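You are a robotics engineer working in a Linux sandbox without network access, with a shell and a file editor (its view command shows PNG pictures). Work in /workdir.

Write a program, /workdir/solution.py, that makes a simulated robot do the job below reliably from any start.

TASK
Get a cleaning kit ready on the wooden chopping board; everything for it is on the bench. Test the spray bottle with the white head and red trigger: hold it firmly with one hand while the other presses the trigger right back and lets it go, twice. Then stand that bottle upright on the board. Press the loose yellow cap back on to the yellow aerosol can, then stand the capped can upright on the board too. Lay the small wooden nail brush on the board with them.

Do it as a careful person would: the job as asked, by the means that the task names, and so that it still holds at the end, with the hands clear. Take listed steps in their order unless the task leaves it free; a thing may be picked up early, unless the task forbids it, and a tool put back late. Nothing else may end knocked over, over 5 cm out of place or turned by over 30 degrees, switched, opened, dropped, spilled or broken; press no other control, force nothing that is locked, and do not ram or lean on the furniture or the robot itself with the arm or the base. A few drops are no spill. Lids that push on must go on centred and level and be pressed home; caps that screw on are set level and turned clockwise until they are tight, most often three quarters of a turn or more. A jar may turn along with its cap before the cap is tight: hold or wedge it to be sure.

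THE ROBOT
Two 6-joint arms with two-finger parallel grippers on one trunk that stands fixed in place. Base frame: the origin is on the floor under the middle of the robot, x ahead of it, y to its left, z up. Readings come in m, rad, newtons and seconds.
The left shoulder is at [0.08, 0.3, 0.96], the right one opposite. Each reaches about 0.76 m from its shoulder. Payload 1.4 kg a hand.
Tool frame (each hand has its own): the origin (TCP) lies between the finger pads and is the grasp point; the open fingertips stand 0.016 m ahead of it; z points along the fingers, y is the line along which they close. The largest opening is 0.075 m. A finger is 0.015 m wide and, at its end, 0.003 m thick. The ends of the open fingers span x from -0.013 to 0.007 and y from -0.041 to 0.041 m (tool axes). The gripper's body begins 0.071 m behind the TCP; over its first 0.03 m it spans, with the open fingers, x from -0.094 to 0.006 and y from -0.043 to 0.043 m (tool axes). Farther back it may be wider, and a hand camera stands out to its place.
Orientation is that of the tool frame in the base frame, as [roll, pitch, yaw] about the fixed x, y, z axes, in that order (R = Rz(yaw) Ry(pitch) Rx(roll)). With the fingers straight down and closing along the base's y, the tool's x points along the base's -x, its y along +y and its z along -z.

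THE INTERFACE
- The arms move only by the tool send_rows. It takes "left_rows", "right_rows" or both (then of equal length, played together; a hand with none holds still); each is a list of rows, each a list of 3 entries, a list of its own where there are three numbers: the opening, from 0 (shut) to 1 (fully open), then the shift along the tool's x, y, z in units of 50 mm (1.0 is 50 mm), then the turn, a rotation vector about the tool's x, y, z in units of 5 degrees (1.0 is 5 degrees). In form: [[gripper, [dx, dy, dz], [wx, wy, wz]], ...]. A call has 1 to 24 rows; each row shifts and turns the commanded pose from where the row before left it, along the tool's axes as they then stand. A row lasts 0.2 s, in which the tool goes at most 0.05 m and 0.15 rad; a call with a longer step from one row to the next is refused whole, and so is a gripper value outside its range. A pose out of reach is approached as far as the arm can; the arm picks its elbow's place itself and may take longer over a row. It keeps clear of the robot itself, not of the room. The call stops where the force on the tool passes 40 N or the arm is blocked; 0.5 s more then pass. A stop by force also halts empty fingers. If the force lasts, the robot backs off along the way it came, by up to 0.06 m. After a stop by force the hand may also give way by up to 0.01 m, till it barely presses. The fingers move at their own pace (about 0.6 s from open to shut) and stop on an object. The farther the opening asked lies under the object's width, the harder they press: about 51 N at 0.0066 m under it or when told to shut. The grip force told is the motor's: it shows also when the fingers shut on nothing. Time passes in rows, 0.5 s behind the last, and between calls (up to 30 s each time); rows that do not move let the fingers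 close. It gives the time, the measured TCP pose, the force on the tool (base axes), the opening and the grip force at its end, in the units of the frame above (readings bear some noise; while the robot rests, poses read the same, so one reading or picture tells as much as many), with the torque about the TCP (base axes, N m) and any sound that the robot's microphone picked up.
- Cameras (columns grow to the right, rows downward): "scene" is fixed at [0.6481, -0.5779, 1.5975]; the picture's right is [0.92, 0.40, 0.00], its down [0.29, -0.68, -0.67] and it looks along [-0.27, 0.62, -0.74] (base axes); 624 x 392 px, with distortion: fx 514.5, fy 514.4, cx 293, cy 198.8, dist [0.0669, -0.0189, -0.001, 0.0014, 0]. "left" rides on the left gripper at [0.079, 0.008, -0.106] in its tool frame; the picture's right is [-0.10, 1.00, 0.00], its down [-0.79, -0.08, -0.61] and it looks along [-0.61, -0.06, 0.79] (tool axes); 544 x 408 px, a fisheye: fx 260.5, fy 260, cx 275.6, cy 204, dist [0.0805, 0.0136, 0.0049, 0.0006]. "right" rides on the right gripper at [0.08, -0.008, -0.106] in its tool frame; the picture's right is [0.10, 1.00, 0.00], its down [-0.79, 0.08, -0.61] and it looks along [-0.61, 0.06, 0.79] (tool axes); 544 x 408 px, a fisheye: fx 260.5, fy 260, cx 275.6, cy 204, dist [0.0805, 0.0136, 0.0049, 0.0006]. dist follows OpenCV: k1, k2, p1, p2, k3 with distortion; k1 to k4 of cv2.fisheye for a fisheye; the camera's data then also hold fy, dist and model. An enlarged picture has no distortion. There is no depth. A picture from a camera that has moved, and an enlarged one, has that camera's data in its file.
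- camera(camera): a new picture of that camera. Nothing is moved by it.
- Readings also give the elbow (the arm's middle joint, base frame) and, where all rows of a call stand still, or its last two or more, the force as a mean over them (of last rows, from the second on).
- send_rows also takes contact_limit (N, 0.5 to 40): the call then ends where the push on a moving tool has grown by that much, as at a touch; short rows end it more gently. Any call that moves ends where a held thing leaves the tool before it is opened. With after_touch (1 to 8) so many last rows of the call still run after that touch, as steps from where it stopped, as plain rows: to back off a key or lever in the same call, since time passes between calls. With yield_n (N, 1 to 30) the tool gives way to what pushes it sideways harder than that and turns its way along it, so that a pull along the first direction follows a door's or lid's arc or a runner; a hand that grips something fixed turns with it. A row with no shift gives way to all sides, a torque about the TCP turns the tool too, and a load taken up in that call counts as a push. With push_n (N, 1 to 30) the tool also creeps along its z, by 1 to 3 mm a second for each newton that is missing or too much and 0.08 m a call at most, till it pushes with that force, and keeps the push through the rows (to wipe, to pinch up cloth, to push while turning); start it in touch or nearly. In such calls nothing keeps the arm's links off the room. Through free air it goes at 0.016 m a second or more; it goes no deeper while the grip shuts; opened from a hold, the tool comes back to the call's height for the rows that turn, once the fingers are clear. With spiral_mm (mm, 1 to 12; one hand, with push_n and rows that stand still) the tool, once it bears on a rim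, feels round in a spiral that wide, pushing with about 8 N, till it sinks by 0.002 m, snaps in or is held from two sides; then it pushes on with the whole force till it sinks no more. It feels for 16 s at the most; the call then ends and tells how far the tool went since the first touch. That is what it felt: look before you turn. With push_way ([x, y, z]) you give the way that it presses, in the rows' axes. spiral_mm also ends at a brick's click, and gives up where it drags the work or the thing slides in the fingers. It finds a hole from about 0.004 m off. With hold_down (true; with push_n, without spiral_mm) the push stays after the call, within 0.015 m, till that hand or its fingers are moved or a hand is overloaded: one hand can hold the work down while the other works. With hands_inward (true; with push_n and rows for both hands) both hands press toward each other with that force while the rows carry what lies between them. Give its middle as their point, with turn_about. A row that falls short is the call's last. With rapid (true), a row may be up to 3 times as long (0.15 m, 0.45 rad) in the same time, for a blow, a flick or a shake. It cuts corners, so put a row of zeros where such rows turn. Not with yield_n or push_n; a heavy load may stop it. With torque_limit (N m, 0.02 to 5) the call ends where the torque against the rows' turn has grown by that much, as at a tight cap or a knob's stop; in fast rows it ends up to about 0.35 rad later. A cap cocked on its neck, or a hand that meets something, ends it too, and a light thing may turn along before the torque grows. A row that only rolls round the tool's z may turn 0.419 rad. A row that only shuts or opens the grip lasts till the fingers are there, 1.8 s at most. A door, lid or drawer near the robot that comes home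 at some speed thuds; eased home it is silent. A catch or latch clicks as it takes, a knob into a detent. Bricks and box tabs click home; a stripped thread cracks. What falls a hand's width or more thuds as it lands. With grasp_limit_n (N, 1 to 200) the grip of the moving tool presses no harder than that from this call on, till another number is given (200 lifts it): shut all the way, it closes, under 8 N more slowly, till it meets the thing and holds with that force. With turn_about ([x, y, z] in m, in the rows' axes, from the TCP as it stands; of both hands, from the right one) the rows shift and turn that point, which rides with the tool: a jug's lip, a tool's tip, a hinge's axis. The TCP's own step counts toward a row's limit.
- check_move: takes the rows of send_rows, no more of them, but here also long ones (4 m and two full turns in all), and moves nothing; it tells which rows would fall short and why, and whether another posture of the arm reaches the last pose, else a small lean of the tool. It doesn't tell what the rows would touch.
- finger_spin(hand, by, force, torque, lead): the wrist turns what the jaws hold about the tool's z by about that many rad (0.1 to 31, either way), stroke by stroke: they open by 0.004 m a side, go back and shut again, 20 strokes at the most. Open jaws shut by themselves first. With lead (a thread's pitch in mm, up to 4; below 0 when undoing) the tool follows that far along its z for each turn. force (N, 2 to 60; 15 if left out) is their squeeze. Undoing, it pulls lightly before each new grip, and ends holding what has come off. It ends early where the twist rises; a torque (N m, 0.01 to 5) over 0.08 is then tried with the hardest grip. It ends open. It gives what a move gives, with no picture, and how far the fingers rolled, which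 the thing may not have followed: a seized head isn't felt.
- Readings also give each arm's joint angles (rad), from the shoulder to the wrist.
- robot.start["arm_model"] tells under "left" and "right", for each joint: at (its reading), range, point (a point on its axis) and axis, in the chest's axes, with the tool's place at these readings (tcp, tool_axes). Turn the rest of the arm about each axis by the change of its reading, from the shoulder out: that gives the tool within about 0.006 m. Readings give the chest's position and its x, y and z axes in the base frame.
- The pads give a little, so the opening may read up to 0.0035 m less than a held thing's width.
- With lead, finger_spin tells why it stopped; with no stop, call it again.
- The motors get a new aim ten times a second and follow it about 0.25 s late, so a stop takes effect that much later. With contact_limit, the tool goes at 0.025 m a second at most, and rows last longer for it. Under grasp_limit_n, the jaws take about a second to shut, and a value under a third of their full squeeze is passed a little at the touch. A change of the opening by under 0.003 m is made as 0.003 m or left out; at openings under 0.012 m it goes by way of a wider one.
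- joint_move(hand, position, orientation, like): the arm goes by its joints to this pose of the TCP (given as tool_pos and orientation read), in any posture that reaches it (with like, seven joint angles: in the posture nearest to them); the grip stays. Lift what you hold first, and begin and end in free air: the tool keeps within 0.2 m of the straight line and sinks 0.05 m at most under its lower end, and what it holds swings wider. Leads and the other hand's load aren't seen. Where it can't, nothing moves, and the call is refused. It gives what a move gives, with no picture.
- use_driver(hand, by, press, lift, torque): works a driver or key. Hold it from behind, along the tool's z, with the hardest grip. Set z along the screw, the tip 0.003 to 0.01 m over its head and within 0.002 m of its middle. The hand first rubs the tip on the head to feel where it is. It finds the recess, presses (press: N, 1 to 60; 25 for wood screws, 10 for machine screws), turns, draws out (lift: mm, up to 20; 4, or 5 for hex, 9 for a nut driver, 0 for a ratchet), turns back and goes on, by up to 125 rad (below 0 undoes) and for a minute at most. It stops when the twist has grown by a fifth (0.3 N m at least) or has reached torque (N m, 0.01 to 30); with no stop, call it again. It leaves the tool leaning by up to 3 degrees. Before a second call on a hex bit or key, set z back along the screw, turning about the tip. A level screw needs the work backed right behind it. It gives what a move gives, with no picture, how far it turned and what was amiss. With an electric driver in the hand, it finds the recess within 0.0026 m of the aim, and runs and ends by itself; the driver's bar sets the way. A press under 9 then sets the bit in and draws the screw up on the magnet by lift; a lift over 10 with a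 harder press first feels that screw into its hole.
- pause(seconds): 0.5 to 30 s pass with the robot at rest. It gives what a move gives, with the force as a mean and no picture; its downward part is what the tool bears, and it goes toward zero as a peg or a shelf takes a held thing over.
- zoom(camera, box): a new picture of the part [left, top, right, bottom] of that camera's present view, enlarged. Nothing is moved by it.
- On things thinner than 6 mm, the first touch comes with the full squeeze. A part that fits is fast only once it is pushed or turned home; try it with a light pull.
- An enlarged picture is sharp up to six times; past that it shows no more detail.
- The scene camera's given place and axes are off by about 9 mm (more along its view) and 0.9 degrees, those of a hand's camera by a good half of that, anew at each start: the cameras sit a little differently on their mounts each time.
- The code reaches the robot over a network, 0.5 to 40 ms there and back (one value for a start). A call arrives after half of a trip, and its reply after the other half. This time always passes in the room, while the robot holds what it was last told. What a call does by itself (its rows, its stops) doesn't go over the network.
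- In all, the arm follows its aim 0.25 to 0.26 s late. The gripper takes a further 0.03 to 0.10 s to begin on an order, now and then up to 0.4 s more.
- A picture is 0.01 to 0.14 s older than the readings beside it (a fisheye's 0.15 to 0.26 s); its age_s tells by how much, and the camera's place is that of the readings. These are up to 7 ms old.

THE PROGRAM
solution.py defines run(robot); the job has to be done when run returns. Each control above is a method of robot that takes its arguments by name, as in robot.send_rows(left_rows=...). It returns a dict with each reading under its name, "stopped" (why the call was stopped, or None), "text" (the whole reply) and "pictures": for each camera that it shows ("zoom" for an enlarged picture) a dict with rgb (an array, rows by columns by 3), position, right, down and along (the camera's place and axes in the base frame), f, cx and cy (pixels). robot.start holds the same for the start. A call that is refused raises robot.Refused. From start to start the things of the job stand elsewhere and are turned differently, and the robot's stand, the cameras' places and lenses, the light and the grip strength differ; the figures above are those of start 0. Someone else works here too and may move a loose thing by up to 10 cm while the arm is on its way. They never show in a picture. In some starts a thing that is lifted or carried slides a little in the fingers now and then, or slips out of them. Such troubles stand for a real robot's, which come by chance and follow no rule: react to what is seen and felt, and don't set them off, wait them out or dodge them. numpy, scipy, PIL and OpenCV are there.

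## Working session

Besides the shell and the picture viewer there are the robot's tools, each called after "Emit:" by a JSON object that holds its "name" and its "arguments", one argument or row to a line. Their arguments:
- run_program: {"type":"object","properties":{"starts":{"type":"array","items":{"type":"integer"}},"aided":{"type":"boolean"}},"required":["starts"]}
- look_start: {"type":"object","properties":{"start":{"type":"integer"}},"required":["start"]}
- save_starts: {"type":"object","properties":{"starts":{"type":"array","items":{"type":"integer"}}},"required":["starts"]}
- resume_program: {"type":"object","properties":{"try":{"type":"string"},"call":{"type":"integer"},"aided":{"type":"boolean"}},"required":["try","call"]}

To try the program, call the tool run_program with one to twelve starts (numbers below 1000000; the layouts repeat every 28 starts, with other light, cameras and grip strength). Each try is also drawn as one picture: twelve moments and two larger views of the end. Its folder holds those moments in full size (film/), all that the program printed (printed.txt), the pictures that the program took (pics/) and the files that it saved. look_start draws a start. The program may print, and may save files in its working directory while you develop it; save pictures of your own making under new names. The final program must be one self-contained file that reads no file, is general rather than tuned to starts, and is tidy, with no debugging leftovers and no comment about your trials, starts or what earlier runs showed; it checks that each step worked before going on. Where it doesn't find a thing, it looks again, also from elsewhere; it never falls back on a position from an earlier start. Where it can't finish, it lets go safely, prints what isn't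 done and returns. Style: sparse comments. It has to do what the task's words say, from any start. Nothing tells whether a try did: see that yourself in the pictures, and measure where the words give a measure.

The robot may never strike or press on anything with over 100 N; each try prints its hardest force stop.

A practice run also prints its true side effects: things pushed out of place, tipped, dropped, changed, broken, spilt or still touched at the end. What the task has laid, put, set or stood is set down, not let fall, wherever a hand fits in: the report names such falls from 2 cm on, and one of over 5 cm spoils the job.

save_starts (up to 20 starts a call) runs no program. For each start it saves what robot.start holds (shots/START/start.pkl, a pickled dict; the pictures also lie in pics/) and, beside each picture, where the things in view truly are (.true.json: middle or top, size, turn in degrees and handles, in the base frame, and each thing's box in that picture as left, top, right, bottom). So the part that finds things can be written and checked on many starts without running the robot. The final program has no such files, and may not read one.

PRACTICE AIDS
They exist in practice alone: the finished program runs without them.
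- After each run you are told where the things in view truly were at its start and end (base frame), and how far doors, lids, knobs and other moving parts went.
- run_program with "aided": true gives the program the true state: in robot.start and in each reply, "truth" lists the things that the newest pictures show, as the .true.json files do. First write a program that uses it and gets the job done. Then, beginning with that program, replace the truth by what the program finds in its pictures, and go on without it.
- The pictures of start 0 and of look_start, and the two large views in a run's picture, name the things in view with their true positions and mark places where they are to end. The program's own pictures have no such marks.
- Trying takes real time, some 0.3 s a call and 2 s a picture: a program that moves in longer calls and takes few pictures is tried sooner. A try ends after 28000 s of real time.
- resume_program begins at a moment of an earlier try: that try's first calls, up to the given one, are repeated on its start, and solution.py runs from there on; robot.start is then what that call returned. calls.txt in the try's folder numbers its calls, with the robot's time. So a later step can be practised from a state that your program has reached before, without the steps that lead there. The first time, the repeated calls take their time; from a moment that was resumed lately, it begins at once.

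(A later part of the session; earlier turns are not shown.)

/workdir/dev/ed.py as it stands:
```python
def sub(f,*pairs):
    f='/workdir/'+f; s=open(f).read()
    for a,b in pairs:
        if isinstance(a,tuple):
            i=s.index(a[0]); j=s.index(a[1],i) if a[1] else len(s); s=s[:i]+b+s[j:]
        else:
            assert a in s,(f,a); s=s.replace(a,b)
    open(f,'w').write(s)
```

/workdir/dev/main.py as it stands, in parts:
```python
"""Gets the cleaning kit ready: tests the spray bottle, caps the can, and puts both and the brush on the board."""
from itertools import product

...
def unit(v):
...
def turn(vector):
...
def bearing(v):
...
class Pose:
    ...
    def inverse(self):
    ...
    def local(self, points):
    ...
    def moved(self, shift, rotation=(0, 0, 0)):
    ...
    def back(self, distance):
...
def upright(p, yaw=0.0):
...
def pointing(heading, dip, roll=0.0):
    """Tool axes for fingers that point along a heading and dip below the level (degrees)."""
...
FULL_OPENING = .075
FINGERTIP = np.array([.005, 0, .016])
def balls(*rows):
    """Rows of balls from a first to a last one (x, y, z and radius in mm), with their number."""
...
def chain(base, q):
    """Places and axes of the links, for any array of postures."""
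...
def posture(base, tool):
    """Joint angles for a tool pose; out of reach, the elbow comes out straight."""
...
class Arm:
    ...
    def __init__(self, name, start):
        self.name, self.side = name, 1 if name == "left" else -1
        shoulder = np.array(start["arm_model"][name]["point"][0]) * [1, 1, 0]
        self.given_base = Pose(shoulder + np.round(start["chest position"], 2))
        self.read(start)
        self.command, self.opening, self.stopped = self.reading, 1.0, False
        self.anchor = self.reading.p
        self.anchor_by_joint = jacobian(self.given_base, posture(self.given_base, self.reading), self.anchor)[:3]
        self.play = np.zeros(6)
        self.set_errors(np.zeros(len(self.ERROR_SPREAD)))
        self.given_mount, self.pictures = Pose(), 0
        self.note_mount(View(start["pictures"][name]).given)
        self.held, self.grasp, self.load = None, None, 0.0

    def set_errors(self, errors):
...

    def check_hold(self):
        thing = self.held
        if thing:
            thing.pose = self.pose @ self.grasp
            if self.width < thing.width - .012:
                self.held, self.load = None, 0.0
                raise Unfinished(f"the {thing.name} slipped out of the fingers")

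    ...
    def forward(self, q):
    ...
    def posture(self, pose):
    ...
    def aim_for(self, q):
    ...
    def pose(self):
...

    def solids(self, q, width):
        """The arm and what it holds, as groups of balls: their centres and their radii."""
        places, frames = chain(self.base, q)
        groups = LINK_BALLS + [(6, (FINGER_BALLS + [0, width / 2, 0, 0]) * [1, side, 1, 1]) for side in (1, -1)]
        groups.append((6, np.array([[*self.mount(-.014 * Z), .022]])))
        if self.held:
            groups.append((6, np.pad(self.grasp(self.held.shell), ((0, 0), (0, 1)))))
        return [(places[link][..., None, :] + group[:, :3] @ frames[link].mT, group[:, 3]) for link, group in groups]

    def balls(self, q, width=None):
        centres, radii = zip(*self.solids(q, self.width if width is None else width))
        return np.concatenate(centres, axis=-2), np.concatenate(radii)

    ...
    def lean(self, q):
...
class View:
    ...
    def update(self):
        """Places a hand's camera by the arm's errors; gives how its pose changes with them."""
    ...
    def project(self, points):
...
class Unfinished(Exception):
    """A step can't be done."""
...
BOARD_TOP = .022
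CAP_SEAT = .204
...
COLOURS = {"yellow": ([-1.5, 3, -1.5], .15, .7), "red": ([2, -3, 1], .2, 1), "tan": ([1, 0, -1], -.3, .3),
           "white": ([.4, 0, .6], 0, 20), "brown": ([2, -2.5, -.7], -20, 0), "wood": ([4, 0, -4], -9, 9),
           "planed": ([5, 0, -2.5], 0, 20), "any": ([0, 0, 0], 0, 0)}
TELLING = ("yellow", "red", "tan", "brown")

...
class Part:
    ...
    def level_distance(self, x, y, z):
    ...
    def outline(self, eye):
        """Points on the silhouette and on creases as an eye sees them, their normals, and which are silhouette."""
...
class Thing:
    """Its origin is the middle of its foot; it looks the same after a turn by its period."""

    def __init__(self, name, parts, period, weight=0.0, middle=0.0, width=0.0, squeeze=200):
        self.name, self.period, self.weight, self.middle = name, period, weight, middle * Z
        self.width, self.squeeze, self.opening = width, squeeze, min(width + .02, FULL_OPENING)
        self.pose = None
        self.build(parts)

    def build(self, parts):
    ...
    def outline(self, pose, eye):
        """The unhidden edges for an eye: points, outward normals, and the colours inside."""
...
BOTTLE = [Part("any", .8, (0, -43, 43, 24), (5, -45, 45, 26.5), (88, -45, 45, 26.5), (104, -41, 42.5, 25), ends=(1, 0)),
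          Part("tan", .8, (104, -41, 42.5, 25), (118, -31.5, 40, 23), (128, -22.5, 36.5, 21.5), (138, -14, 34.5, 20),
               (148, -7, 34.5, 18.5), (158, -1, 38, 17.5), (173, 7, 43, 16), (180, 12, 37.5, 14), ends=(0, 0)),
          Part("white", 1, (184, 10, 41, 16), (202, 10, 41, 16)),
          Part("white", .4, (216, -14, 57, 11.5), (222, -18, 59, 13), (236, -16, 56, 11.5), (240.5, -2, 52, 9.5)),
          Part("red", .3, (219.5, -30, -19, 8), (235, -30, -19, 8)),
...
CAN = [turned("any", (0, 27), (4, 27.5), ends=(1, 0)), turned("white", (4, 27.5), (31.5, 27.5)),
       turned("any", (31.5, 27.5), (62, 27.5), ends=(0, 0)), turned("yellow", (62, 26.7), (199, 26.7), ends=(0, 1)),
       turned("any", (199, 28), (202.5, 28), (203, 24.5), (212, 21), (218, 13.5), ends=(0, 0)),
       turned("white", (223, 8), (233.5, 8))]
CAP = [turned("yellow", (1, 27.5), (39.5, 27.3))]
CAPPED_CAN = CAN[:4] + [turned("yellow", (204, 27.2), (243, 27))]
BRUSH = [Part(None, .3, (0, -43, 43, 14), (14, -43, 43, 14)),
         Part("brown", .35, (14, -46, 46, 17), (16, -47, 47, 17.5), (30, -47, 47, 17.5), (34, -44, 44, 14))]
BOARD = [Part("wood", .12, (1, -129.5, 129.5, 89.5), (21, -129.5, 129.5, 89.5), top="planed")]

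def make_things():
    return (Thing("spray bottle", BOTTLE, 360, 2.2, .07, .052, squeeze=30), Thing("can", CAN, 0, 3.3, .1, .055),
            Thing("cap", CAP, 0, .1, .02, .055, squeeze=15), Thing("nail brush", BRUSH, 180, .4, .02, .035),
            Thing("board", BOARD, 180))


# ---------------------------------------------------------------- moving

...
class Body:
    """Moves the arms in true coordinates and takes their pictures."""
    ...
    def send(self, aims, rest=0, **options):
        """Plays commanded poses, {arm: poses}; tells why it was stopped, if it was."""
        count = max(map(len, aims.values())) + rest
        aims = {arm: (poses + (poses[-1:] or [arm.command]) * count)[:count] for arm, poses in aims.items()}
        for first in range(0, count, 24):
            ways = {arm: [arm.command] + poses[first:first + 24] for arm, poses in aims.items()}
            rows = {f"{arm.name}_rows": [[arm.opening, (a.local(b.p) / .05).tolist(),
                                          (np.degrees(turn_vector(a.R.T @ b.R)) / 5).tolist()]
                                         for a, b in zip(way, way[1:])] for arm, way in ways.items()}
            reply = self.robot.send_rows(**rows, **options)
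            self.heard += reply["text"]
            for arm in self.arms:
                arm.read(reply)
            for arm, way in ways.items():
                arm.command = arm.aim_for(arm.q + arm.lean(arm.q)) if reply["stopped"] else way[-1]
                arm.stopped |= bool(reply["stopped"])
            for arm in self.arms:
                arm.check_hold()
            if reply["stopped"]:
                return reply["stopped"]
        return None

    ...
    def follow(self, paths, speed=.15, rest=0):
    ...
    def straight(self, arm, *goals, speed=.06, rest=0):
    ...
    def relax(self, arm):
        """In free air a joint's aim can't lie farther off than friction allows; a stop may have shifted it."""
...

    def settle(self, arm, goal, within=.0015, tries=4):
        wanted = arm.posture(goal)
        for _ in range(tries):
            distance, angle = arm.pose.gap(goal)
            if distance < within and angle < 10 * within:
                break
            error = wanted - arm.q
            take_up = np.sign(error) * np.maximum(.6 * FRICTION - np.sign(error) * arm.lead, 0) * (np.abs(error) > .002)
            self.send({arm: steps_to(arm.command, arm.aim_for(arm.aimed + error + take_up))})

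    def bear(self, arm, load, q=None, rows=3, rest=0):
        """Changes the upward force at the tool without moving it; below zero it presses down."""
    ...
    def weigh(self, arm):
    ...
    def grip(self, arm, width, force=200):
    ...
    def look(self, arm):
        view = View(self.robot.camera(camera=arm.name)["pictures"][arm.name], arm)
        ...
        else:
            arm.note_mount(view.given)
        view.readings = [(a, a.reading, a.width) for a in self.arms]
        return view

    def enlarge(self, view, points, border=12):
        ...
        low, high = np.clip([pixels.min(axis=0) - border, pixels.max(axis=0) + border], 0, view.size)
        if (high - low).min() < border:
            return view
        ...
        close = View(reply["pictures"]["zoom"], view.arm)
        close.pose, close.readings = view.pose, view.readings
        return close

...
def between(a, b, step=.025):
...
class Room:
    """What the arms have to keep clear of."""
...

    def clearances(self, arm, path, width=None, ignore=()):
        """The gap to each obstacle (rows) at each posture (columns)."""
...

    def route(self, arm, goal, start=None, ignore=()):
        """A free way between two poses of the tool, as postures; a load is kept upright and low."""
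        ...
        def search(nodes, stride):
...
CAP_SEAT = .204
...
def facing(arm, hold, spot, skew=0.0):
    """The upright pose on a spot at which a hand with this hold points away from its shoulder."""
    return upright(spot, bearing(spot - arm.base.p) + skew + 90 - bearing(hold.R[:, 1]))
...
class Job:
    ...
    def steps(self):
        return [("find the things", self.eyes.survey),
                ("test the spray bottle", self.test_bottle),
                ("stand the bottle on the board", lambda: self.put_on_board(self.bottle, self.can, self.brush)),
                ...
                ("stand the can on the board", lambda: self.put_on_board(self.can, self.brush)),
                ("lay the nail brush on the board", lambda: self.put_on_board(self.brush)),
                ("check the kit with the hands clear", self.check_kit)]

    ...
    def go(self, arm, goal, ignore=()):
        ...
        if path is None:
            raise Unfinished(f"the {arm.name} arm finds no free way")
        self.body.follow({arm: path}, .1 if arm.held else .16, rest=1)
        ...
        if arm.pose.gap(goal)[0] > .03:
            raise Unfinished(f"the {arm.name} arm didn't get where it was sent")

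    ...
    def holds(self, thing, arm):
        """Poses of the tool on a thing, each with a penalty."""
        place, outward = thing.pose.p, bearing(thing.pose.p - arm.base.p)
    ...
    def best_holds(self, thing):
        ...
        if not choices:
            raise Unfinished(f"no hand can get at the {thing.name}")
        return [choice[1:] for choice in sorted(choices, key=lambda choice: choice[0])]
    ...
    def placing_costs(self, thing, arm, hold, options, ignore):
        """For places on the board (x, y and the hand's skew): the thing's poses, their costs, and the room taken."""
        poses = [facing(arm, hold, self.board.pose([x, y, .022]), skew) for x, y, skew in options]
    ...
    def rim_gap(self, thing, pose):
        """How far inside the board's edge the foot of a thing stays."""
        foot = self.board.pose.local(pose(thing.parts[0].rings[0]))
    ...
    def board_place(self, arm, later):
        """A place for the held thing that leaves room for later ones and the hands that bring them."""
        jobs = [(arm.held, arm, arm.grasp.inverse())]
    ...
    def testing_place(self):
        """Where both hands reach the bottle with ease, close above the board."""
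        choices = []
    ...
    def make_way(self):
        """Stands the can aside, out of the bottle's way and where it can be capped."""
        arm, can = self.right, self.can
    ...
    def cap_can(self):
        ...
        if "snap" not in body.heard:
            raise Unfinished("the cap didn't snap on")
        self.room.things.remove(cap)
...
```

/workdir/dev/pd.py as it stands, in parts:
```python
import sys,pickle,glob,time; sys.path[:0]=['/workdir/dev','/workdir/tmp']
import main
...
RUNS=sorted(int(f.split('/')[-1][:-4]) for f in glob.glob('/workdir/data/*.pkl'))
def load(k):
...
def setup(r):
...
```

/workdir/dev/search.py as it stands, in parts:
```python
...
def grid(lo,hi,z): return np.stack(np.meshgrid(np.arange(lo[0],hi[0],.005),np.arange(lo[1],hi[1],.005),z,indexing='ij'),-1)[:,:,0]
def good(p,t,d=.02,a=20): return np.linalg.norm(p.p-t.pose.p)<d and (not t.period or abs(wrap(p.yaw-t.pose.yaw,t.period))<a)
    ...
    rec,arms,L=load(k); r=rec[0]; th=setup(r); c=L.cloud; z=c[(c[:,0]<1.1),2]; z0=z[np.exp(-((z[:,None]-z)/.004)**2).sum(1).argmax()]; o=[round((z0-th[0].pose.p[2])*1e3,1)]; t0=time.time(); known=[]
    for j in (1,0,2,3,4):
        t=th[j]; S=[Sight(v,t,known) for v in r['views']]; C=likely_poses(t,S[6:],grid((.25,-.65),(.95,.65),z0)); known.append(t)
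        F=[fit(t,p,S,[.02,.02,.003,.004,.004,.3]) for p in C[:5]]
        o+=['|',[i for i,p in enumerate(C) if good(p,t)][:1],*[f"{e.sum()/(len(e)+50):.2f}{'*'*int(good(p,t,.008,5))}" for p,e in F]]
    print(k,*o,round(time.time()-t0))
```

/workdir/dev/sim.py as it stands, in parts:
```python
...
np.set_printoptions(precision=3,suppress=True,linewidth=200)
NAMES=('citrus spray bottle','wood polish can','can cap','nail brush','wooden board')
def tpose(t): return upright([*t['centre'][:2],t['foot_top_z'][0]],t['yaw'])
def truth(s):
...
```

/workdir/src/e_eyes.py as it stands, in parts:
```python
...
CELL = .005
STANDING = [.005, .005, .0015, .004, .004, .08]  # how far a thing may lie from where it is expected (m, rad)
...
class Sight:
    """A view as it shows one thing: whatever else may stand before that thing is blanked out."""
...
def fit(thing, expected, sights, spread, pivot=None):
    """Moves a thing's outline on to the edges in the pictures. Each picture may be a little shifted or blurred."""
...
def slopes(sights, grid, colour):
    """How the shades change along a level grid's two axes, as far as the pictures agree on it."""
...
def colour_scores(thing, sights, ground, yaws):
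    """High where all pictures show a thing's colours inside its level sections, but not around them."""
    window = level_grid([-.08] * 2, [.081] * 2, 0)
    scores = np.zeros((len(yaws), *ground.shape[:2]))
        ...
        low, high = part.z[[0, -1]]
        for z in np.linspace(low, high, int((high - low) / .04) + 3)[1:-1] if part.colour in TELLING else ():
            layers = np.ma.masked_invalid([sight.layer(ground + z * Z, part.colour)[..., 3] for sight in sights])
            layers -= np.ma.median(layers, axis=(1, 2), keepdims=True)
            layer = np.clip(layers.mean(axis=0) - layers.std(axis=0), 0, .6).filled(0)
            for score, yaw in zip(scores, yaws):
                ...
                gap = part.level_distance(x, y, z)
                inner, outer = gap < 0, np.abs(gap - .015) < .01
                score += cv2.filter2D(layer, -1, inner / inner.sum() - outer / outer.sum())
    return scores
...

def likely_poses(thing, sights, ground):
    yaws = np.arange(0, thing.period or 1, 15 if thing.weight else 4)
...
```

View /workdir/tmp/m0.png

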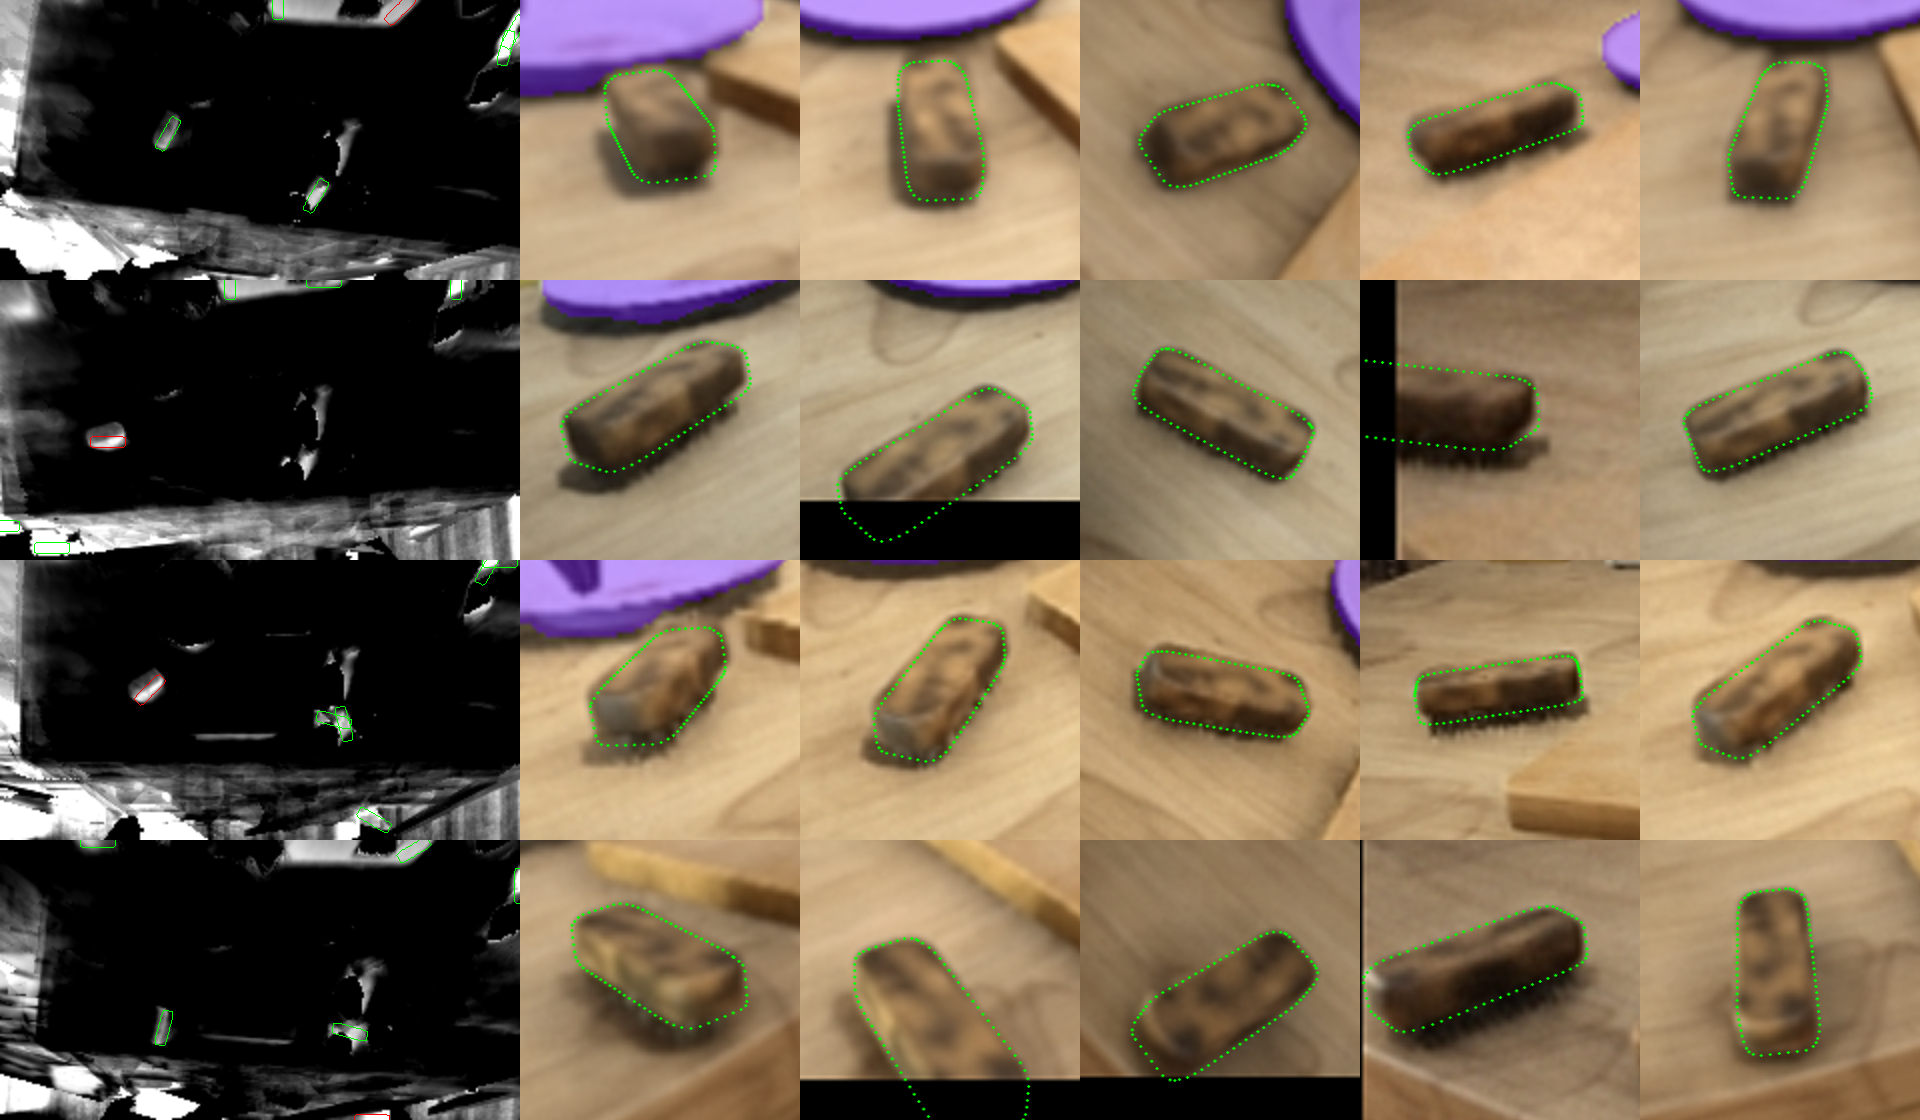

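```bash
cd /workdir && python - <<'E'
import sys; sys.path.insert(0,'/workdir/dev')
from ed import sub
sub('src/e_eyes.py',(("def likely_poses",None),'''def likely_poses(thing, sights, ground, allowed):
    yaws = np.arange(0, thing.period or 1, 15 if thing.weight else 4)
    scores = (colour_scores if thing.weight else rim_scores)(thing, sights, ground, yaws) * allowed
    peaks = np.argwhere((scores == maximum_filter(scores, 7, mode="wrap")) & (scores > 0))
    global SC; SC=np.sort(scores[tuple(peaks.T)])[::-1]
    return [upright(ground[j, k], yaws[i]) for i, j, k in peaks[np.argsort(-scores[tuple(peaks.T)])[:30]]]


def front_edge(ground, slope):
    """The line beyond which the picture turns brighter, as a pose with its x pointing on to the bench."""
    votes, choices = np.tanh(slope[..., 1, 0] / .05).ravel(), []
    for yaw in np.arange(-20, 20, .5):
        depth = np.int32(upright([0, 0, 0], yaw).local(ground)[..., 0].ravel() / CELL)
        profile = np.bincount(depth, votes)
        profile = gaussian_filter(profile, 1) - gaussian_filter(profile, 6)
        choices.append((profile.max(), yaw, (profile.argmax() + .5) * CELL))
    _, yaw, depth = max(choices)
    return upright([0, 0, 0], yaw) @ Pose(depth * X)
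'''),("np.linspace(low, high, int((high - low) / .04) + 3)[1:-1] if","np.arange(low + .006, high, .03) if"),
("layers.std(axis=0), 0, .6).filled(0)","layers.std(axis=0), 0, .4).filled(.1)"),("inner / inner.sum() - outer / outer.sum()","inner / inner.sum() - 1.3 * outer / outer.sum()"),("np.abs(gap - .015) < .01","np.abs(gap - .02) < .015"),("[-.08] * 2, [.081]","[-.085] * 2, [.086]"))
sub('dev/search.py',("C=likely_poses(t,S[6:],grid((.25,-.65),(.95,.65),z0))","C=likely_poses(t,S[6:],G,ok)"),("    for j in (1,0,2,3,4):","""    G=grid((.25,-.7),(.95,.7),z0); E=front_edge(G,slopes([Sight(v,th[0],[]) for v in r['views']],G,'any')); o+=[round(E.local(th[0].pose.p)[0],3),round(E.yaw-th[0].pose.yaw,1)]
    ok=(E.local(G)[...,0]>0)&(np.min([np.linalg.norm(G-a.base.p,axis=-1) for a in arms],0)<.75)
    for j in (1,0,2,3,4):"""),("""*[f"{e.sum()/(len(e)+50):.2f}{'*'*int(good(p,t,.008,5))}" for p,e in F]""","""*[f"{s*100:.0f}:{e.sum()/(len(e)+50):.2f}{'*'*int(good(p,t,.009,5))}" for (p,e),s in zip(F,main.SC)]"""),("C[:5]","C[:4 if j==3 else 2]"))
E
dev/py -c "import main"; export OMP_NUM_THREADS=1 OPENBLAS_NUM_THREADS=1; dev/py dev/search.py 0 > tmp/o0 2>&1 & dev/py dev/search.py 1; wait; cat tmp/o0
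```

```text
29 -2.5 0.158 -0.5 | [0] 141:0.65* 1:0.03 | [0] 130:0.63* 35:0.15 | [0] 74:0.84* 19:0.00 | [0] 34:0.61* 21:0.32 18:0.27 9:0.17 | [0] 385:0.87* 299:0.33 7
31 -3.1 0.159 0.0 | [0] 148:0.59* 0:0.06 | [0] 120:0.59* 78:0.13 | [0] 74:0.86* 17:0.01 | [0] 35:0.56* 20:0.31 18:0.25 16:0.37 | [0] 380:0.80* 250:0.21 6
34 -2.8 0.157 0.0 | [0] 167:0.65* 0:0.07 | [0] 130:0.60* 73:0.11 | [0] 76:0.86* 20:0.00 | [0] 33:0.60* 25:0.34 24:0.35 11:0.54 | [0] 386:0.77* 249:0.25 6
36 -3.4 0.157 0.5 | [0] 144:0.61* 2:0.14 | [0] 125:0.63* 34:0.17 | [0] 75:0.86* 18:0.00 | [0] 35:0.59* 20:0.38 15:0.36 11:0.42 | [0] 385:0.84* 299:0.26 6
38 -2.6 0.161 -0.5 | [0] 147:0.63* 9:0.17 | [0] 128:0.58* 76:0.14 | [0] 76:0.84* 20:0.00 | [0] 32:0.67* 24:0.28 22:0.27 12:0.27 | [0] 383:0.80* 295:0.19 6
42 -2.2 0.165 1.5 | [0] 133:0.65* 4:0.19 | [0] 125:0.64* 32:0.05 | [0] 73:0.81* 18:0.00 | [0] 34:0.64* 23:0.28 19:0.36 18:0.52 | [0] 385:0.81* 271:0.21 6
28 -3.7 0.158 1.0 | [0] 149:0.64* 2:0.12 | [0] 125:0.63* 75:0.10 | [0] 76:0.84* 20:0.00 | [0] 35:0.64* 24:0.29 21:0.29 9:0.07 | [0] 371:0.81* 266:0.12 7
30 -0.0 0.157 0.5 | [0] 133:0.63* 1:0.12 | [0] 133:0.60* 76:0.14 | [0] 76:0.82* 20:0.00 | [0] 30:0.50* 24:0.27 24:0.25 14:0.51 | [0] 366:0.79* 285:0.37 6
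33 -1.7 0.159 -0.5 | [0] 138:0.66* 4:0.08 | [0] 132:0.65* 55:0.02 | [0] 77:0.87* 20:0.00 | [0] 32:0.51* 21:0.33 20:0.43 19:0.20 | [0] 387:0.81* 251:0.14 6
35 -0.9 0.159 0.5 | [0] 141:0.63* 2:0.14 | [0] 126:0.62* 32:0.04 | [0] 75:0.86* 19:0.00 | [0] 33:0.53* 21:0.36 21:0.38 15:0.29 | [0] 379:0.80* 282:0.33 6
37 -2.9 0.156 0.0 | [0] 146:0.62* 3:0.11 | [0] 124:0.64* 65:0.05 | [0] 75:0.86* 17:0.00 | [0] 30:0.67* 21:0.34 18:0.36 14:0.14 | [0] 340:0.68* 249:0.32 6
40 -2.9 0.158 0.0 | [0] 138:0.67* 7:0.04 | [0] 141:0.66* 37:0.04 | [0] 77:0.82* 20:0.00 | [0] 35:0.62* 27:0.33 22:0.24 19:0.27 | [0] 389:0.77* 251:0.37 6
```

```bash
cd /workdir && sed -i 's/\.filled(\.1)/.filled(0)/' src/e_eyes.py && cat > dev/lost.py <<'E'
from search import *
rng=np.random.default_rng(int(sys.argv[1])); out=[]
def q(e): return e.sum()/(len(e)+15)
for k in RUNS[int(sys.argv[1])::2]:
    rec,arms,L=load(k); th=setup(rec[0]); E=th[0].pose@Pose(-.158*X)
    for i,r in list(enumerate(rec))[1:]:
        th=setup(r)
        for j,t in enumerate(th):
            if not t.pose or t.name in r['held'] or r['T'][NAMES[j]]['tilt']>3 or (j==2 and i>18): continue
            tg=t.name in r['tag']
            if not tg and rng.random()<.6: continue
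            S=[Sight(v,t,th,t.pose(t.middle)) for v in r['views']]; p0=t.pose.moved([.001,0,-.002])
            p,e=fit(t,p0,S,STANDING); row=dict(k=k,i=i,j=j,tg=tg,n=len(e),q=q(e),err=np.linalg.norm(p.p-p0.p))
            a=rng.uniform(0,7); p1=p0.moved(rng.uniform(.02,.1)*np.array([np.cos(a),np.sin(a),0]),Z*rng.normal(0,.3))
            S=[Sight(v,t,th,p1(t.middle)) for v in r['views']]; p,e=fit(t,p1,S,STANDING); row.update(n1=len(e),q1=q(e),err1=np.linalg.norm(p.p-p0.p))
            G=grid(p1.p-(.2 if j<4 else .28),p1.p+(.2 if j<4 else .28),p1.p[2]); C=likely_poses(t,S,G,(E.local(G)[...,0]>0)&(np.linalg.norm(G-p1.p,axis=-1)<.13))
            row['F']=[(s,q(e),len(e),good(p,t,.012,12)) for s,c in zip(main.SC,C[:4]) for p,e in [fit(t,c,S,[.02,.02,.0015,.004,.004,.4])]]
            out.append(row)
pickle.dump(out,open(f'tmp/lost{sys.argv[1]}.pkl','wb'))
E
cat > dev/lost2.py <<'E'
import pickle,numpy as np
np.set_printoptions(precision=2,suppress=True,linewidth=200)
D=sum([pickle.load(open(f'/workdir/tmp/lost{i}.pkl','rb')) for i in(0,1)],[])
for j in range(5):
  for tg in (1,0):
    R=[r for r in D if r['j']==j and r['tg']==tg]; V=[r for r in R if r['n']>50]
    best=[max(r['F'],key=lambda f:f[1]*f[0]**.5) for r in R if r['F']]; bv=[max(r['F'],key=lambda f:f[1]*f[0]**.5) for r in V if r['F']]
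    print(j,tg,len(R),len(V),'right',np.percentile([r['q'] for r in V],[0,5,50]),'err',np.percentile([r['err']*1e3 for r in V],[90,100]).round(),'stale',np.percentile([r['q1'] for r in R if r['n1']>50 and r['err1']>.015],[50,90,100]),'found',sum(f[3] for f in bv),np.percentile([f[1] for f in bv if f[3]],[0,10,50]),'false',[(round(float(f[0]),2),round(float(f[1]),2),f[2]) for f in sorted([f for f in best if not f[3]],key=lambda f:-f[1])[:3]])
E
dev/py -c "import main"; export OMP_NUM_THREADS=1 OPENBLAS_NUM_THREADS=1; time (dev/py dev/lost.py 0 & dev/py dev/lost.py 1; wait); python dev/lost2.py
```

```text
0 1 33 33 right [0.57 0.6  0.67] err [3. 3.] stale [0.12 0.3  0.32] found 33 [0.57 0.6  0.67] false []
0 0 89 89 right [0.5  0.51 0.63] err [2. 4.] stale [0.12 0.34 0.59] found 57 [0.49 0.56 0.64] false [(0.74, 0.66, 171), (1.19, 0.63, 290), (1.0, 0.62, 230)]
1 1 98 95 right [0.52 0.58 0.66] err [2. 3.] stale [0.16 0.3  0.41] found 94 [0.41 0.58 0.66] false [(1.05, 0.3, 239)]
1 0 69 41 right [0.31 0.34 0.57] err [3. 4.] stale [0.17 0.44 0.63] found 25 [0.47 0.51 0.61] false [(0.47, 0.69, 112), (0.47, 0.56, 87), (0.17, 0.52, 40)]
2 1 18 18 right [0.72 0.74 0.77] err [2. 3.] stale [0.14 0.25 0.3 ] found 18 [0.57 0.74 0.77] false []
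2 0 62 26 right [0.61 0.63 0.72] err [3. 3.] stale [0.1  0.33 0.59] found 26 [0.6  0.64 0.73] false [(0.03, 0.34, 40), (0.06, 0.29, 58), (0.04, 0.19, 32)]
3 1 21 21 right [0.4  0.46 0.62] err [ 4. 10.] stale [0.11 0.33 0.37] found 15 [0.42 0.52 0.64] false [(0.34, 0.77, 145), (0.2, 0.76, 74), (0.17, 0.59, 61)]
3 0 114 94 right [0.21 0.3  0.65] err [6. 7.] stale [0.12 0.31 0.45] found 70 [0.29 0.43 0.68] false [(0.26, 0.82, 74), (0.23, 0.82, 74), (0.19, 0.79, 74)]
4 1 29 29 right [0.59 0.64 0.8 ] err [2. 4.] stale [0.08 0.26 0.46] found 27 [0.52 0.66 0.78] false [(2.48, 0.58, 175), (2.61, 0.58, 169)]
4 0 121 108 right [0.57 0.62 0.8 ] err [3. 4.] stale [0.07 0.37 0.54] found 103 [0.55 0.7  0.8 ] false [(1.13, 0.69, 35), (2.54, 0.59, 166), (3.48, 0.57, 172)]
real	1m49.956s
user	3m9.614s
sys	0m0.633s
```

```bash
cd /workdir && cat > tmp/a.py <<'E'
from pd import *
np.set_printoptions(precision=4)
for k in RUNS:
    log=pickle.load(open(f'runs/012_start{k}/log.pkl','rb')); o=[]
    for n,kk,a,r in log:
        if kk=='send_rows' and 'left_rows' in a and 'grasp_limit_n' in a and len(o)<4: o.append((r['left_gripper_width'],[t['now'] for t in r.get('truth',[]) if t['name']=='citrus spray trigger'],r['left_grip_force']))
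    print(k,o)
rec,arms,L=load(34); l,r=arms; th=make_things()
for h,hd,dip,x in (([-.016,0,.108],-100,-20,.0065),([-.011,0,.106],-100,-20,.0065),([-.011,0,.106],-104,-21,.0065),([-.011,0,.106],-108,-22,.0065),([-.011,0,.1],-100,-20,.0065),([-.008,0,.1],-104,-20,.0065)):
    B=upright([.55,0.03,.91],50); H=Pose(h,pointing(0,11)); P=Pose([x,0,.191],pointing(hd,dip)).back(.008)
    a,ra=r.balls(r.posture(B@H),.052); g=[]
    for d in (0,.03,.075):
        b,rb=l.balls(l.posture(B@P.back(d)),.075); g.append((cdist(a,b)-ra[:,None]-rb).min())
    print(h,hd,dip,np.array(g),'low',(a[:,2]-ra).min()-.91)
E
dev/py tmp/a.py; grep -h -A3 "!!" runs/012_start31/out.txt | head -20; grep -h press runs/012_start3[46]/out.txt
```

```text
28 [(0.0537, [19.0], 51.5), (0.0747, [-0.0], 0.2), (0.054, [19.0], 50.2), (0.075, [-0.0], 0.4)]
29 []
30 []
31 [(0.0536, [19.0], 51.3), (0.0747, [-0.0], 0.1), (0.0536, [19.0], 51.5), (0.0747, [-0.0], 0.3)]
33 [(0.0536, [19.0], 50.9), (0.0746, [-0.0], 0.2), (0.0536, [19.0], 51.6), (0.0746, [-0.0], 0.1)]
34 [(0.0536, [19.0], 58.1), (0.0746, [-0.0], 0.0), (0.0536, [19.0], 57.5), (0.0746, [-0.0], 0.1)]
35 []
36 [(0.0534, [19.0], 55.5), (0.0747, [-0.0], 1.1), (0.0534, [19.0], 55.4), (0.075, [-0.0], 0.1)]
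37 [(0.0538, [19.0], 50.2), (0.0749, [-0.0], 0.6), (0.054, [19.0], 50.0), (0.0751, [-0.0], 0.1)]
38 [(0.0536, [19.0], 50.0), (0.0749, [-0.0], 0.1), (0.0536, [19.0], 49.9), (0.0749, [-0.0], 0.0)]
40 [(0.0538, [19.0], 52.3), (0.0747, [-0.0], 0.0), (0.0538, [19.0], 52.7), (0.0747, [-0.0], 0.1)]
42 [(0.0539, [19.0], 50.3), (0.0749, [-0.0], 0.2), (0.0539, [19.0], 50.8), (0.0749, [-0.0], 0.0)]
[-0.016, 0, 0.108] -100 -20 [0.0065 0.012  0.033 ] low 0.019928716955090464
[-0.011, 0, 0.106] -100 -20 [0.0046 0.0089 0.0316] low 0.017928716955090462
[-0.011, 0, 0.106] -104 -21 [0.0064 0.0115 0.0343] low 0.017928716955090462
[-0.011, 0, 0.106] -108 -22 [0.0087 0.0139 0.0371] low 0.017928716955090462
[-0.011, 0, 0.1] -100 -20 [0.007  0.0127 0.0326] low 0.011928716955090457
[-0.008, 0, 0.1] -104 -20 [0.0066 0.0134 0.0351] low 0.011928716955090679
   !! 91 ['heard: click']
spray 0.0536 True 19.0
   !! 95 ['heard: click']
spray 0.0536 True 19.0
== stand the bottle on the board 99 99.7
board cost 0.43092698033622373
--
   !! 169 ['heard: snap']
press 46 17 [-1.9 -0.9 -6.6]
== stand the can on the board 176 167.0
width can 0.0551
== press the cap on to the can 111 113.9
press 52 5 [-0.2  0.4 -0.8]
== press the cap on to the can 112 118.2
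press 49 5 [-0.2 -0.1 -0.5]
press 49 8 [-0.3 -0.  -1.2]
press 49 11 [-1.1 -0.1 -2.5]
press 49 14 [-1.4  1.7 -3.1]
```

```bash
cd /workdir && cat > src/e_eyes.py <<'E'


# ---------------------------------------------------------------- seeing

CELL = .005
SUPPORTED = .42

# How far a thing may lie from where it is expected: shifts in m, turns in rad.
STANDING = [.005, .005, .0015, .003, .003, .08]
IN_HAND = [.005, .005, .007, .05, .05, .06]
ROUGHLY = [.02, .02, .003, .003, .003, .4]


def level_grid(low, high, z):
    x, y = (np.arange(a, b + CELL / 2, CELL) for a, b in zip(low[:2], high[:2]))
    return np.stack(np.meshgrid(x, y, z, indexing="ij"), axis=-1)[:, :, 0]


def with_tint(colour, shades):
    weights, least, most = COLOURS[colour]
    return np.concatenate([shades, np.clip(shades @ np.float32(weights), least, most)[..., None]], axis=-1)


class Sight:
    """A view as it shows one thing: whatever else may stand before that thing is blanked out."""

    def __init__(self, view, things=(), thing=None, within=np.inf):
        self.view = view
        self.shades = np.log(cv2.GaussianBlur(np.float32(view.rgb), (0, 0), .8) + 40) - view.arm.cast
        mask = np.zeros(view.rgb.shape[:2], np.uint8)
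        if thing and thing.parts[-1].colour in ("wood", "brown"):
            mask = cv2.erode(np.uint8(self.shades[..., 0] - self.shades[..., 2] < .1), np.ones((3, 3)))
        others = [(other.pose(other.shell), np.zeros(1)) for other in things
                  if other is not thing and other.pose and not other.flat]
        around = unit(np.array(list(product((-1, 0, 1), repeat=3))))
        for centres, radii in view.solids + others:
            points = (centres[:, None] + radii[:, None, None] * around).reshape(-1, 3)
            points = points[view.pose.local(points)[:, 2] > .025]
            if len(points) and np.linalg.norm(points - view.pose.p, axis=1).min() < within:
                cv2.fillConvexPoly(mask, cv2.convexHull(np.int32(view.project(points))), 1)
        self.shades[cv2.dilate(mask, np.ones((5, 5))) > 0] = np.nan

    def sample(self, pixels):
        if not pixels.size:
            return np.zeros((*pixels.shape[:2], 3))
        return cv2.remap(self.shades, np.float32(pixels), None, cv2.INTER_LINEAR, borderValue=[np.nan] * 3)

    def layer(self, grid, colour="any"):
        return with_tint(colour, self.sample(self.view.project(grid)))

    def crossings(self, thing, pose, offsets):
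        """Lines across a thing's outline: their middles and directions, and the evidence for an edge along them."""
        points, normals, colours = thing.outline(pose, self.view.pose.p)
        pixels = self.view.project(points[:, None] + offsets[:, None] * normals[:, None])
        step = np.gradient(pixels, axis=1)
        inner, outer = (self.sample(pixels + side * (.7 * step + unit(step))) for side in (-1, 1))
        evidence = np.zeros(pixels.shape[:2])
        for colour in set(colours):
            change = with_tint(colour, inner[colours == colour]) - with_tint(colour, outer[colours == colour])
            contrast = np.linalg.norm(change[..., :3] @ (np.eye(3) - .2), axis=-1)
            evidence[colours == colour] = np.log1p(contrast / .025) + np.arcsinh(change[..., 3] / .15)
        seen = np.isfinite(evidence[:, len(offsets) // 2]) & (np.isfinite(evidence).mean(axis=1) > .6)
        evidence = evidence[seen]
        return points[seen], normals[seen], np.nan_to_num(evidence - np.nanmean(evidence, axis=1, keepdims=True))


class Fit:
    """A thing's outline drawn on to the edges in pictures, each of which may be a little shifted or blurred."""

    def __init__(self, thing, expected, sights, spread, pivot=None):
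        self.pose, moved = expected, np.zeros(6)
        pivot = expected(thing.middle) if pivot is None else pivot
        for reach in (.02, .012, .007, .005):
            offsets = np.linspace(-reach, reach, 41)
            by_pose, by_sight, spreads, evidence = [], [], [spread], []
            for sight in sights:
                points, normals, along = sight.crossings(thing, self.pose, offsets)
                by_pose.append(np.c_[normals, np.cross(points - pivot, normals)])
                by_sight.append(np.c_[normals, np.ones(len(points))])
                spreads.append(.0003 + np.linalg.norm(pivot - sight.view.pose.p) * np.array([.004, .004, .004, .001]))
                evidence.append(along)
            J, evidence = np.c_[np.vstack(by_pose), block_diag(*by_sight)], np.vstack(evidence)
            prior, odds, change = np.concatenate(spreads) ** -2., np.exp(1.5 * evidence), np.zeros(J.shape[1])
            for blur in np.geomspace(.3, .12, 8) * reach:
                apart = offsets - (J @ change)[:, None]
                pull = odds * np.exp(-.5 * (apart / blur) ** 2) * reach / blur / 50
                weight = .15 / blur ** 2 * J.T / (pull.sum(axis=1) + 1 + .3 * odds.mean(axis=1))
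                covariance = np.linalg.inv(.7 * weight * pull.sum(axis=1) @ J + np.diag(prior))
                change += covariance @ (weight @ (pull * apart).sum(axis=1)
                                        - prior * (change + np.pad(moved, (0, len(change) - 6))))
            moved += change[:6]
            self.pose = Pose(pivot + moved[:3], turn(moved[3:])) @ Pose(-pivot) @ expected
        self.lines = len(evidence)
        self.support = np.tanh((evidence * (np.abs(apart) < .001)).sum(axis=1) / 3).sum() / (self.lines + 15)
        self.doubt = np.sqrt(np.linalg.eigvalsh(covariance[:3, :3])[-1])


def slopes(sights, grid, colour="any"):
    """How shades and tint change along a level grid's two axes, as far as the pictures agree on it."""
    layers = np.stack(np.gradient([sight.layer(grid, colour) for sight in sights], .5, axis=(1, 2)), axis=-1)
    return np.nansum(np.clip(layers, -.3, .3), axis=0) / (np.isfinite(layers).sum(axis=0) + .3)


def colour_scores(thing, sights, ground, yaws):
    """High where all pictures show a thing's colours inside its level sections, but not around them."""
    window = level_grid([-.085] * 2, [.085] * 2, 0)
    scores = np.zeros((len(yaws), *ground.shape[:2]))
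    levels = [(part, z) for part in thing.parts if part.colour in TELLING
              for z in np.arange(part.z[0] + .006, part.z[-1], .03)]
    for part, z in levels:
        layers = np.ma.masked_invalid([sight.layer(ground + z * Z, part.colour)[..., 3] for sight in sights])
        layers -= np.ma.median(layers, axis=(1, 2), keepdims=True)
        layer = np.clip(layers.mean(axis=0) - layers.std(axis=0), 0, .4).filled(0)
        for score, yaw in zip(scores, yaws):
            x, y, _ = np.moveaxis(upright([0, 0, 0], yaw).local(window), -1, 0)
            gap = part.level_distance(x, y, z)
            inner, outer = gap < 0, np.abs(gap - .02) < .015
            score += cv2.filter2D(layer, -1, inner / inner.sum() - 1.3 * outer / outer.sum())
    return scores


def rim_scores(thing, sights, ground, yaws):
    """High where edges run all round the top of a flat thing."""
    window = level_grid([-.165] * 2, [.165] * 2, 0)
    scores = np.zeros((len(yaws), *ground.shape[:2]))
    size = thing.shell.max(axis=0)
    slope = slopes(sights, ground + size * Z, thing.parts[0].top)[..., 3, :]
    for (score, yaw), axis, side in product(zip(scores, yaws), (0, 1), (1, -1)):
        pose = upright([0, 0, 0], yaw)
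        local = side * pose.local(window)
        beside = np.abs(local[..., 1 - axis]) < size[1 - axis]
        narrow, broad = (beside * np.exp(-((local - size)[..., axis] / width) ** 2) for width in (.005, .02))
        votes = np.tanh(-side * slope @ pose.R[:2, axis] / .12)
        score += np.tanh(cv2.filter2D(votes, -1, narrow / narrow.sum() - broad / broad.sum()) / .25)
    return scores


def front_edge(ground, slope):
    """The line beyond which the bench's lit top begins, as a pose with its x pointing on to it."""
    votes, choices = np.tanh(slope[..., 1, 0] / .05).ravel(), []
    for yaw in np.arange(-19, 19, .5):
        profile = np.bincount(np.int32(upright([0, 0, 0], yaw).local(ground)[..., 0].ravel() / CELL), votes)
        profile = gaussian_filter(profile, 1) - gaussian_filter(profile, 6)
        choices.append((profile.max(), yaw, (profile.argmax() + .5) * CELL))
    _, yaw, depth = max(choices)
    return upright([0, 0, 0], yaw) @ Pose(depth * X)


class Eyes:
    """Keeps the room's things where the hands' cameras show them."""

    def __init__(self, body, room):
        self.body, self.room = body, room
        self.ground = self.edge = self.clutter = None

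    def survey(self):
        room, views = self.room, self.body.survey()
        x, _, z = self.body.landmarks.cloud.T
        room.bench = z[(np.exp(-((z[:, None] - z) / .004) ** 2) @ (x < 1.1)).argmax()]
        self.ground = level_grid([.25, -.7], [.95, .7], room.bench)
        for arm in self.body.arms:
            shades = np.array([Sight(view).layer(self.ground[40:100]) for view in views if view.arm is arm])
            arm.cast += np.nanmedian(shades[..., :3] - shades[..., 1:2], axis=(0, 1, 2)) - BENCH_HUE
        self.edge = front_edge(self.ground, slopes([Sight(view) for view in views], self.ground))
        found = [thing for thing in room.things if self.search(thing, views)]
        room.bench = np.median([room.bench] + [thing.pose.p[2] for thing in found])
        slope = slopes([Sight(view, room.things) for view in views], self.ground)
        self.clutter = gaussian_filter(np.clip(np.abs(slope).max(axis=(2, 3)) / .04 - 1, 0, 1), 5)

    def bare_spots(self):
        """Places well within the bench's edge, and how much shows around each besides bare wood."""
        depth = self.edge.local(self.ground[::2, ::2])[..., 0]
        within = (depth > .05) & (depth < .25)
        return self.room.resting(self.ground[::2, ::2][within]), self.clutter[::2, ::2][within]

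    def sights(self, thing, views):
        return [Sight(view, self.room.things, thing,
                      np.linalg.norm(thing.pose(thing.middle) - view.pose.p) if thing.pose else np.inf) for view in views]

    def accept(self, thing, fit):
        arm = self.room.holder(thing)
        thing.pose, thing.doubt = fit.pose, fit.doubt
        if arm:
            arm.grasp = arm.pose.inverse() @ thing.pose
        else:
            thing.pose = upright(fit.pose(thing.middle) - thing.middle, fit.pose.yaw)

    def search(self, thing, views, radius=np.inf, needed=SUPPORTED):
        """Looks for a thing on the bench and the board, all over or round its last place."""
        ground = self.ground if thing.flat else self.room.resting(self.ground)
        reach = np.min([np.linalg.norm(ground - arm.base.p, axis=-1) for arm in self.body.arms], axis=0)
        allowed = (self.edge.local(ground)[..., 0] > 0) & (reach < .75)
        if thing.pose:
            allowed &= np.linalg.norm((ground - thing.pose.p)[..., :2], axis=-1) < radius
        sights, yaws = self.sights(thing, views), np.arange(0, thing.period or 1, 4 if thing.flat else 15)
        scores = (rim_scores if thing.flat else colour_scores)(thing, sights[-16:], ground, yaws) * allowed
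        peaks = np.argwhere((scores == maximum_filter(scores, 7, mode="wrap")) & (scores > max(.6 * scores.max(), .1)))
        choices = []
        for i, j, k in peaks[np.argsort(-scores[tuple(peaks.T)])[:5]]:
            fit = Fit(thing, upright(ground[j, k], yaws[i]), sights, ROUGHLY)
            if fit.support > needed and fit.lines > 50:
                choices.append((scores[i, j, k] * fit.support ** 2, fit))
        if choices:
            self.accept(thing, max(choices, key=lambda choice: choice[0])[1])
        return bool(choices)

    def track(self, thing, views):
        arm, sights = self.room.holder(thing), self.sights(thing, views)
        if not arm:
            return Fit(thing, thing.pose, sights, STANDING)
        fits = [Fit(thing, thing.pose @ Pose(-slide * Z), sights, IN_HAND, arm.pose.p)
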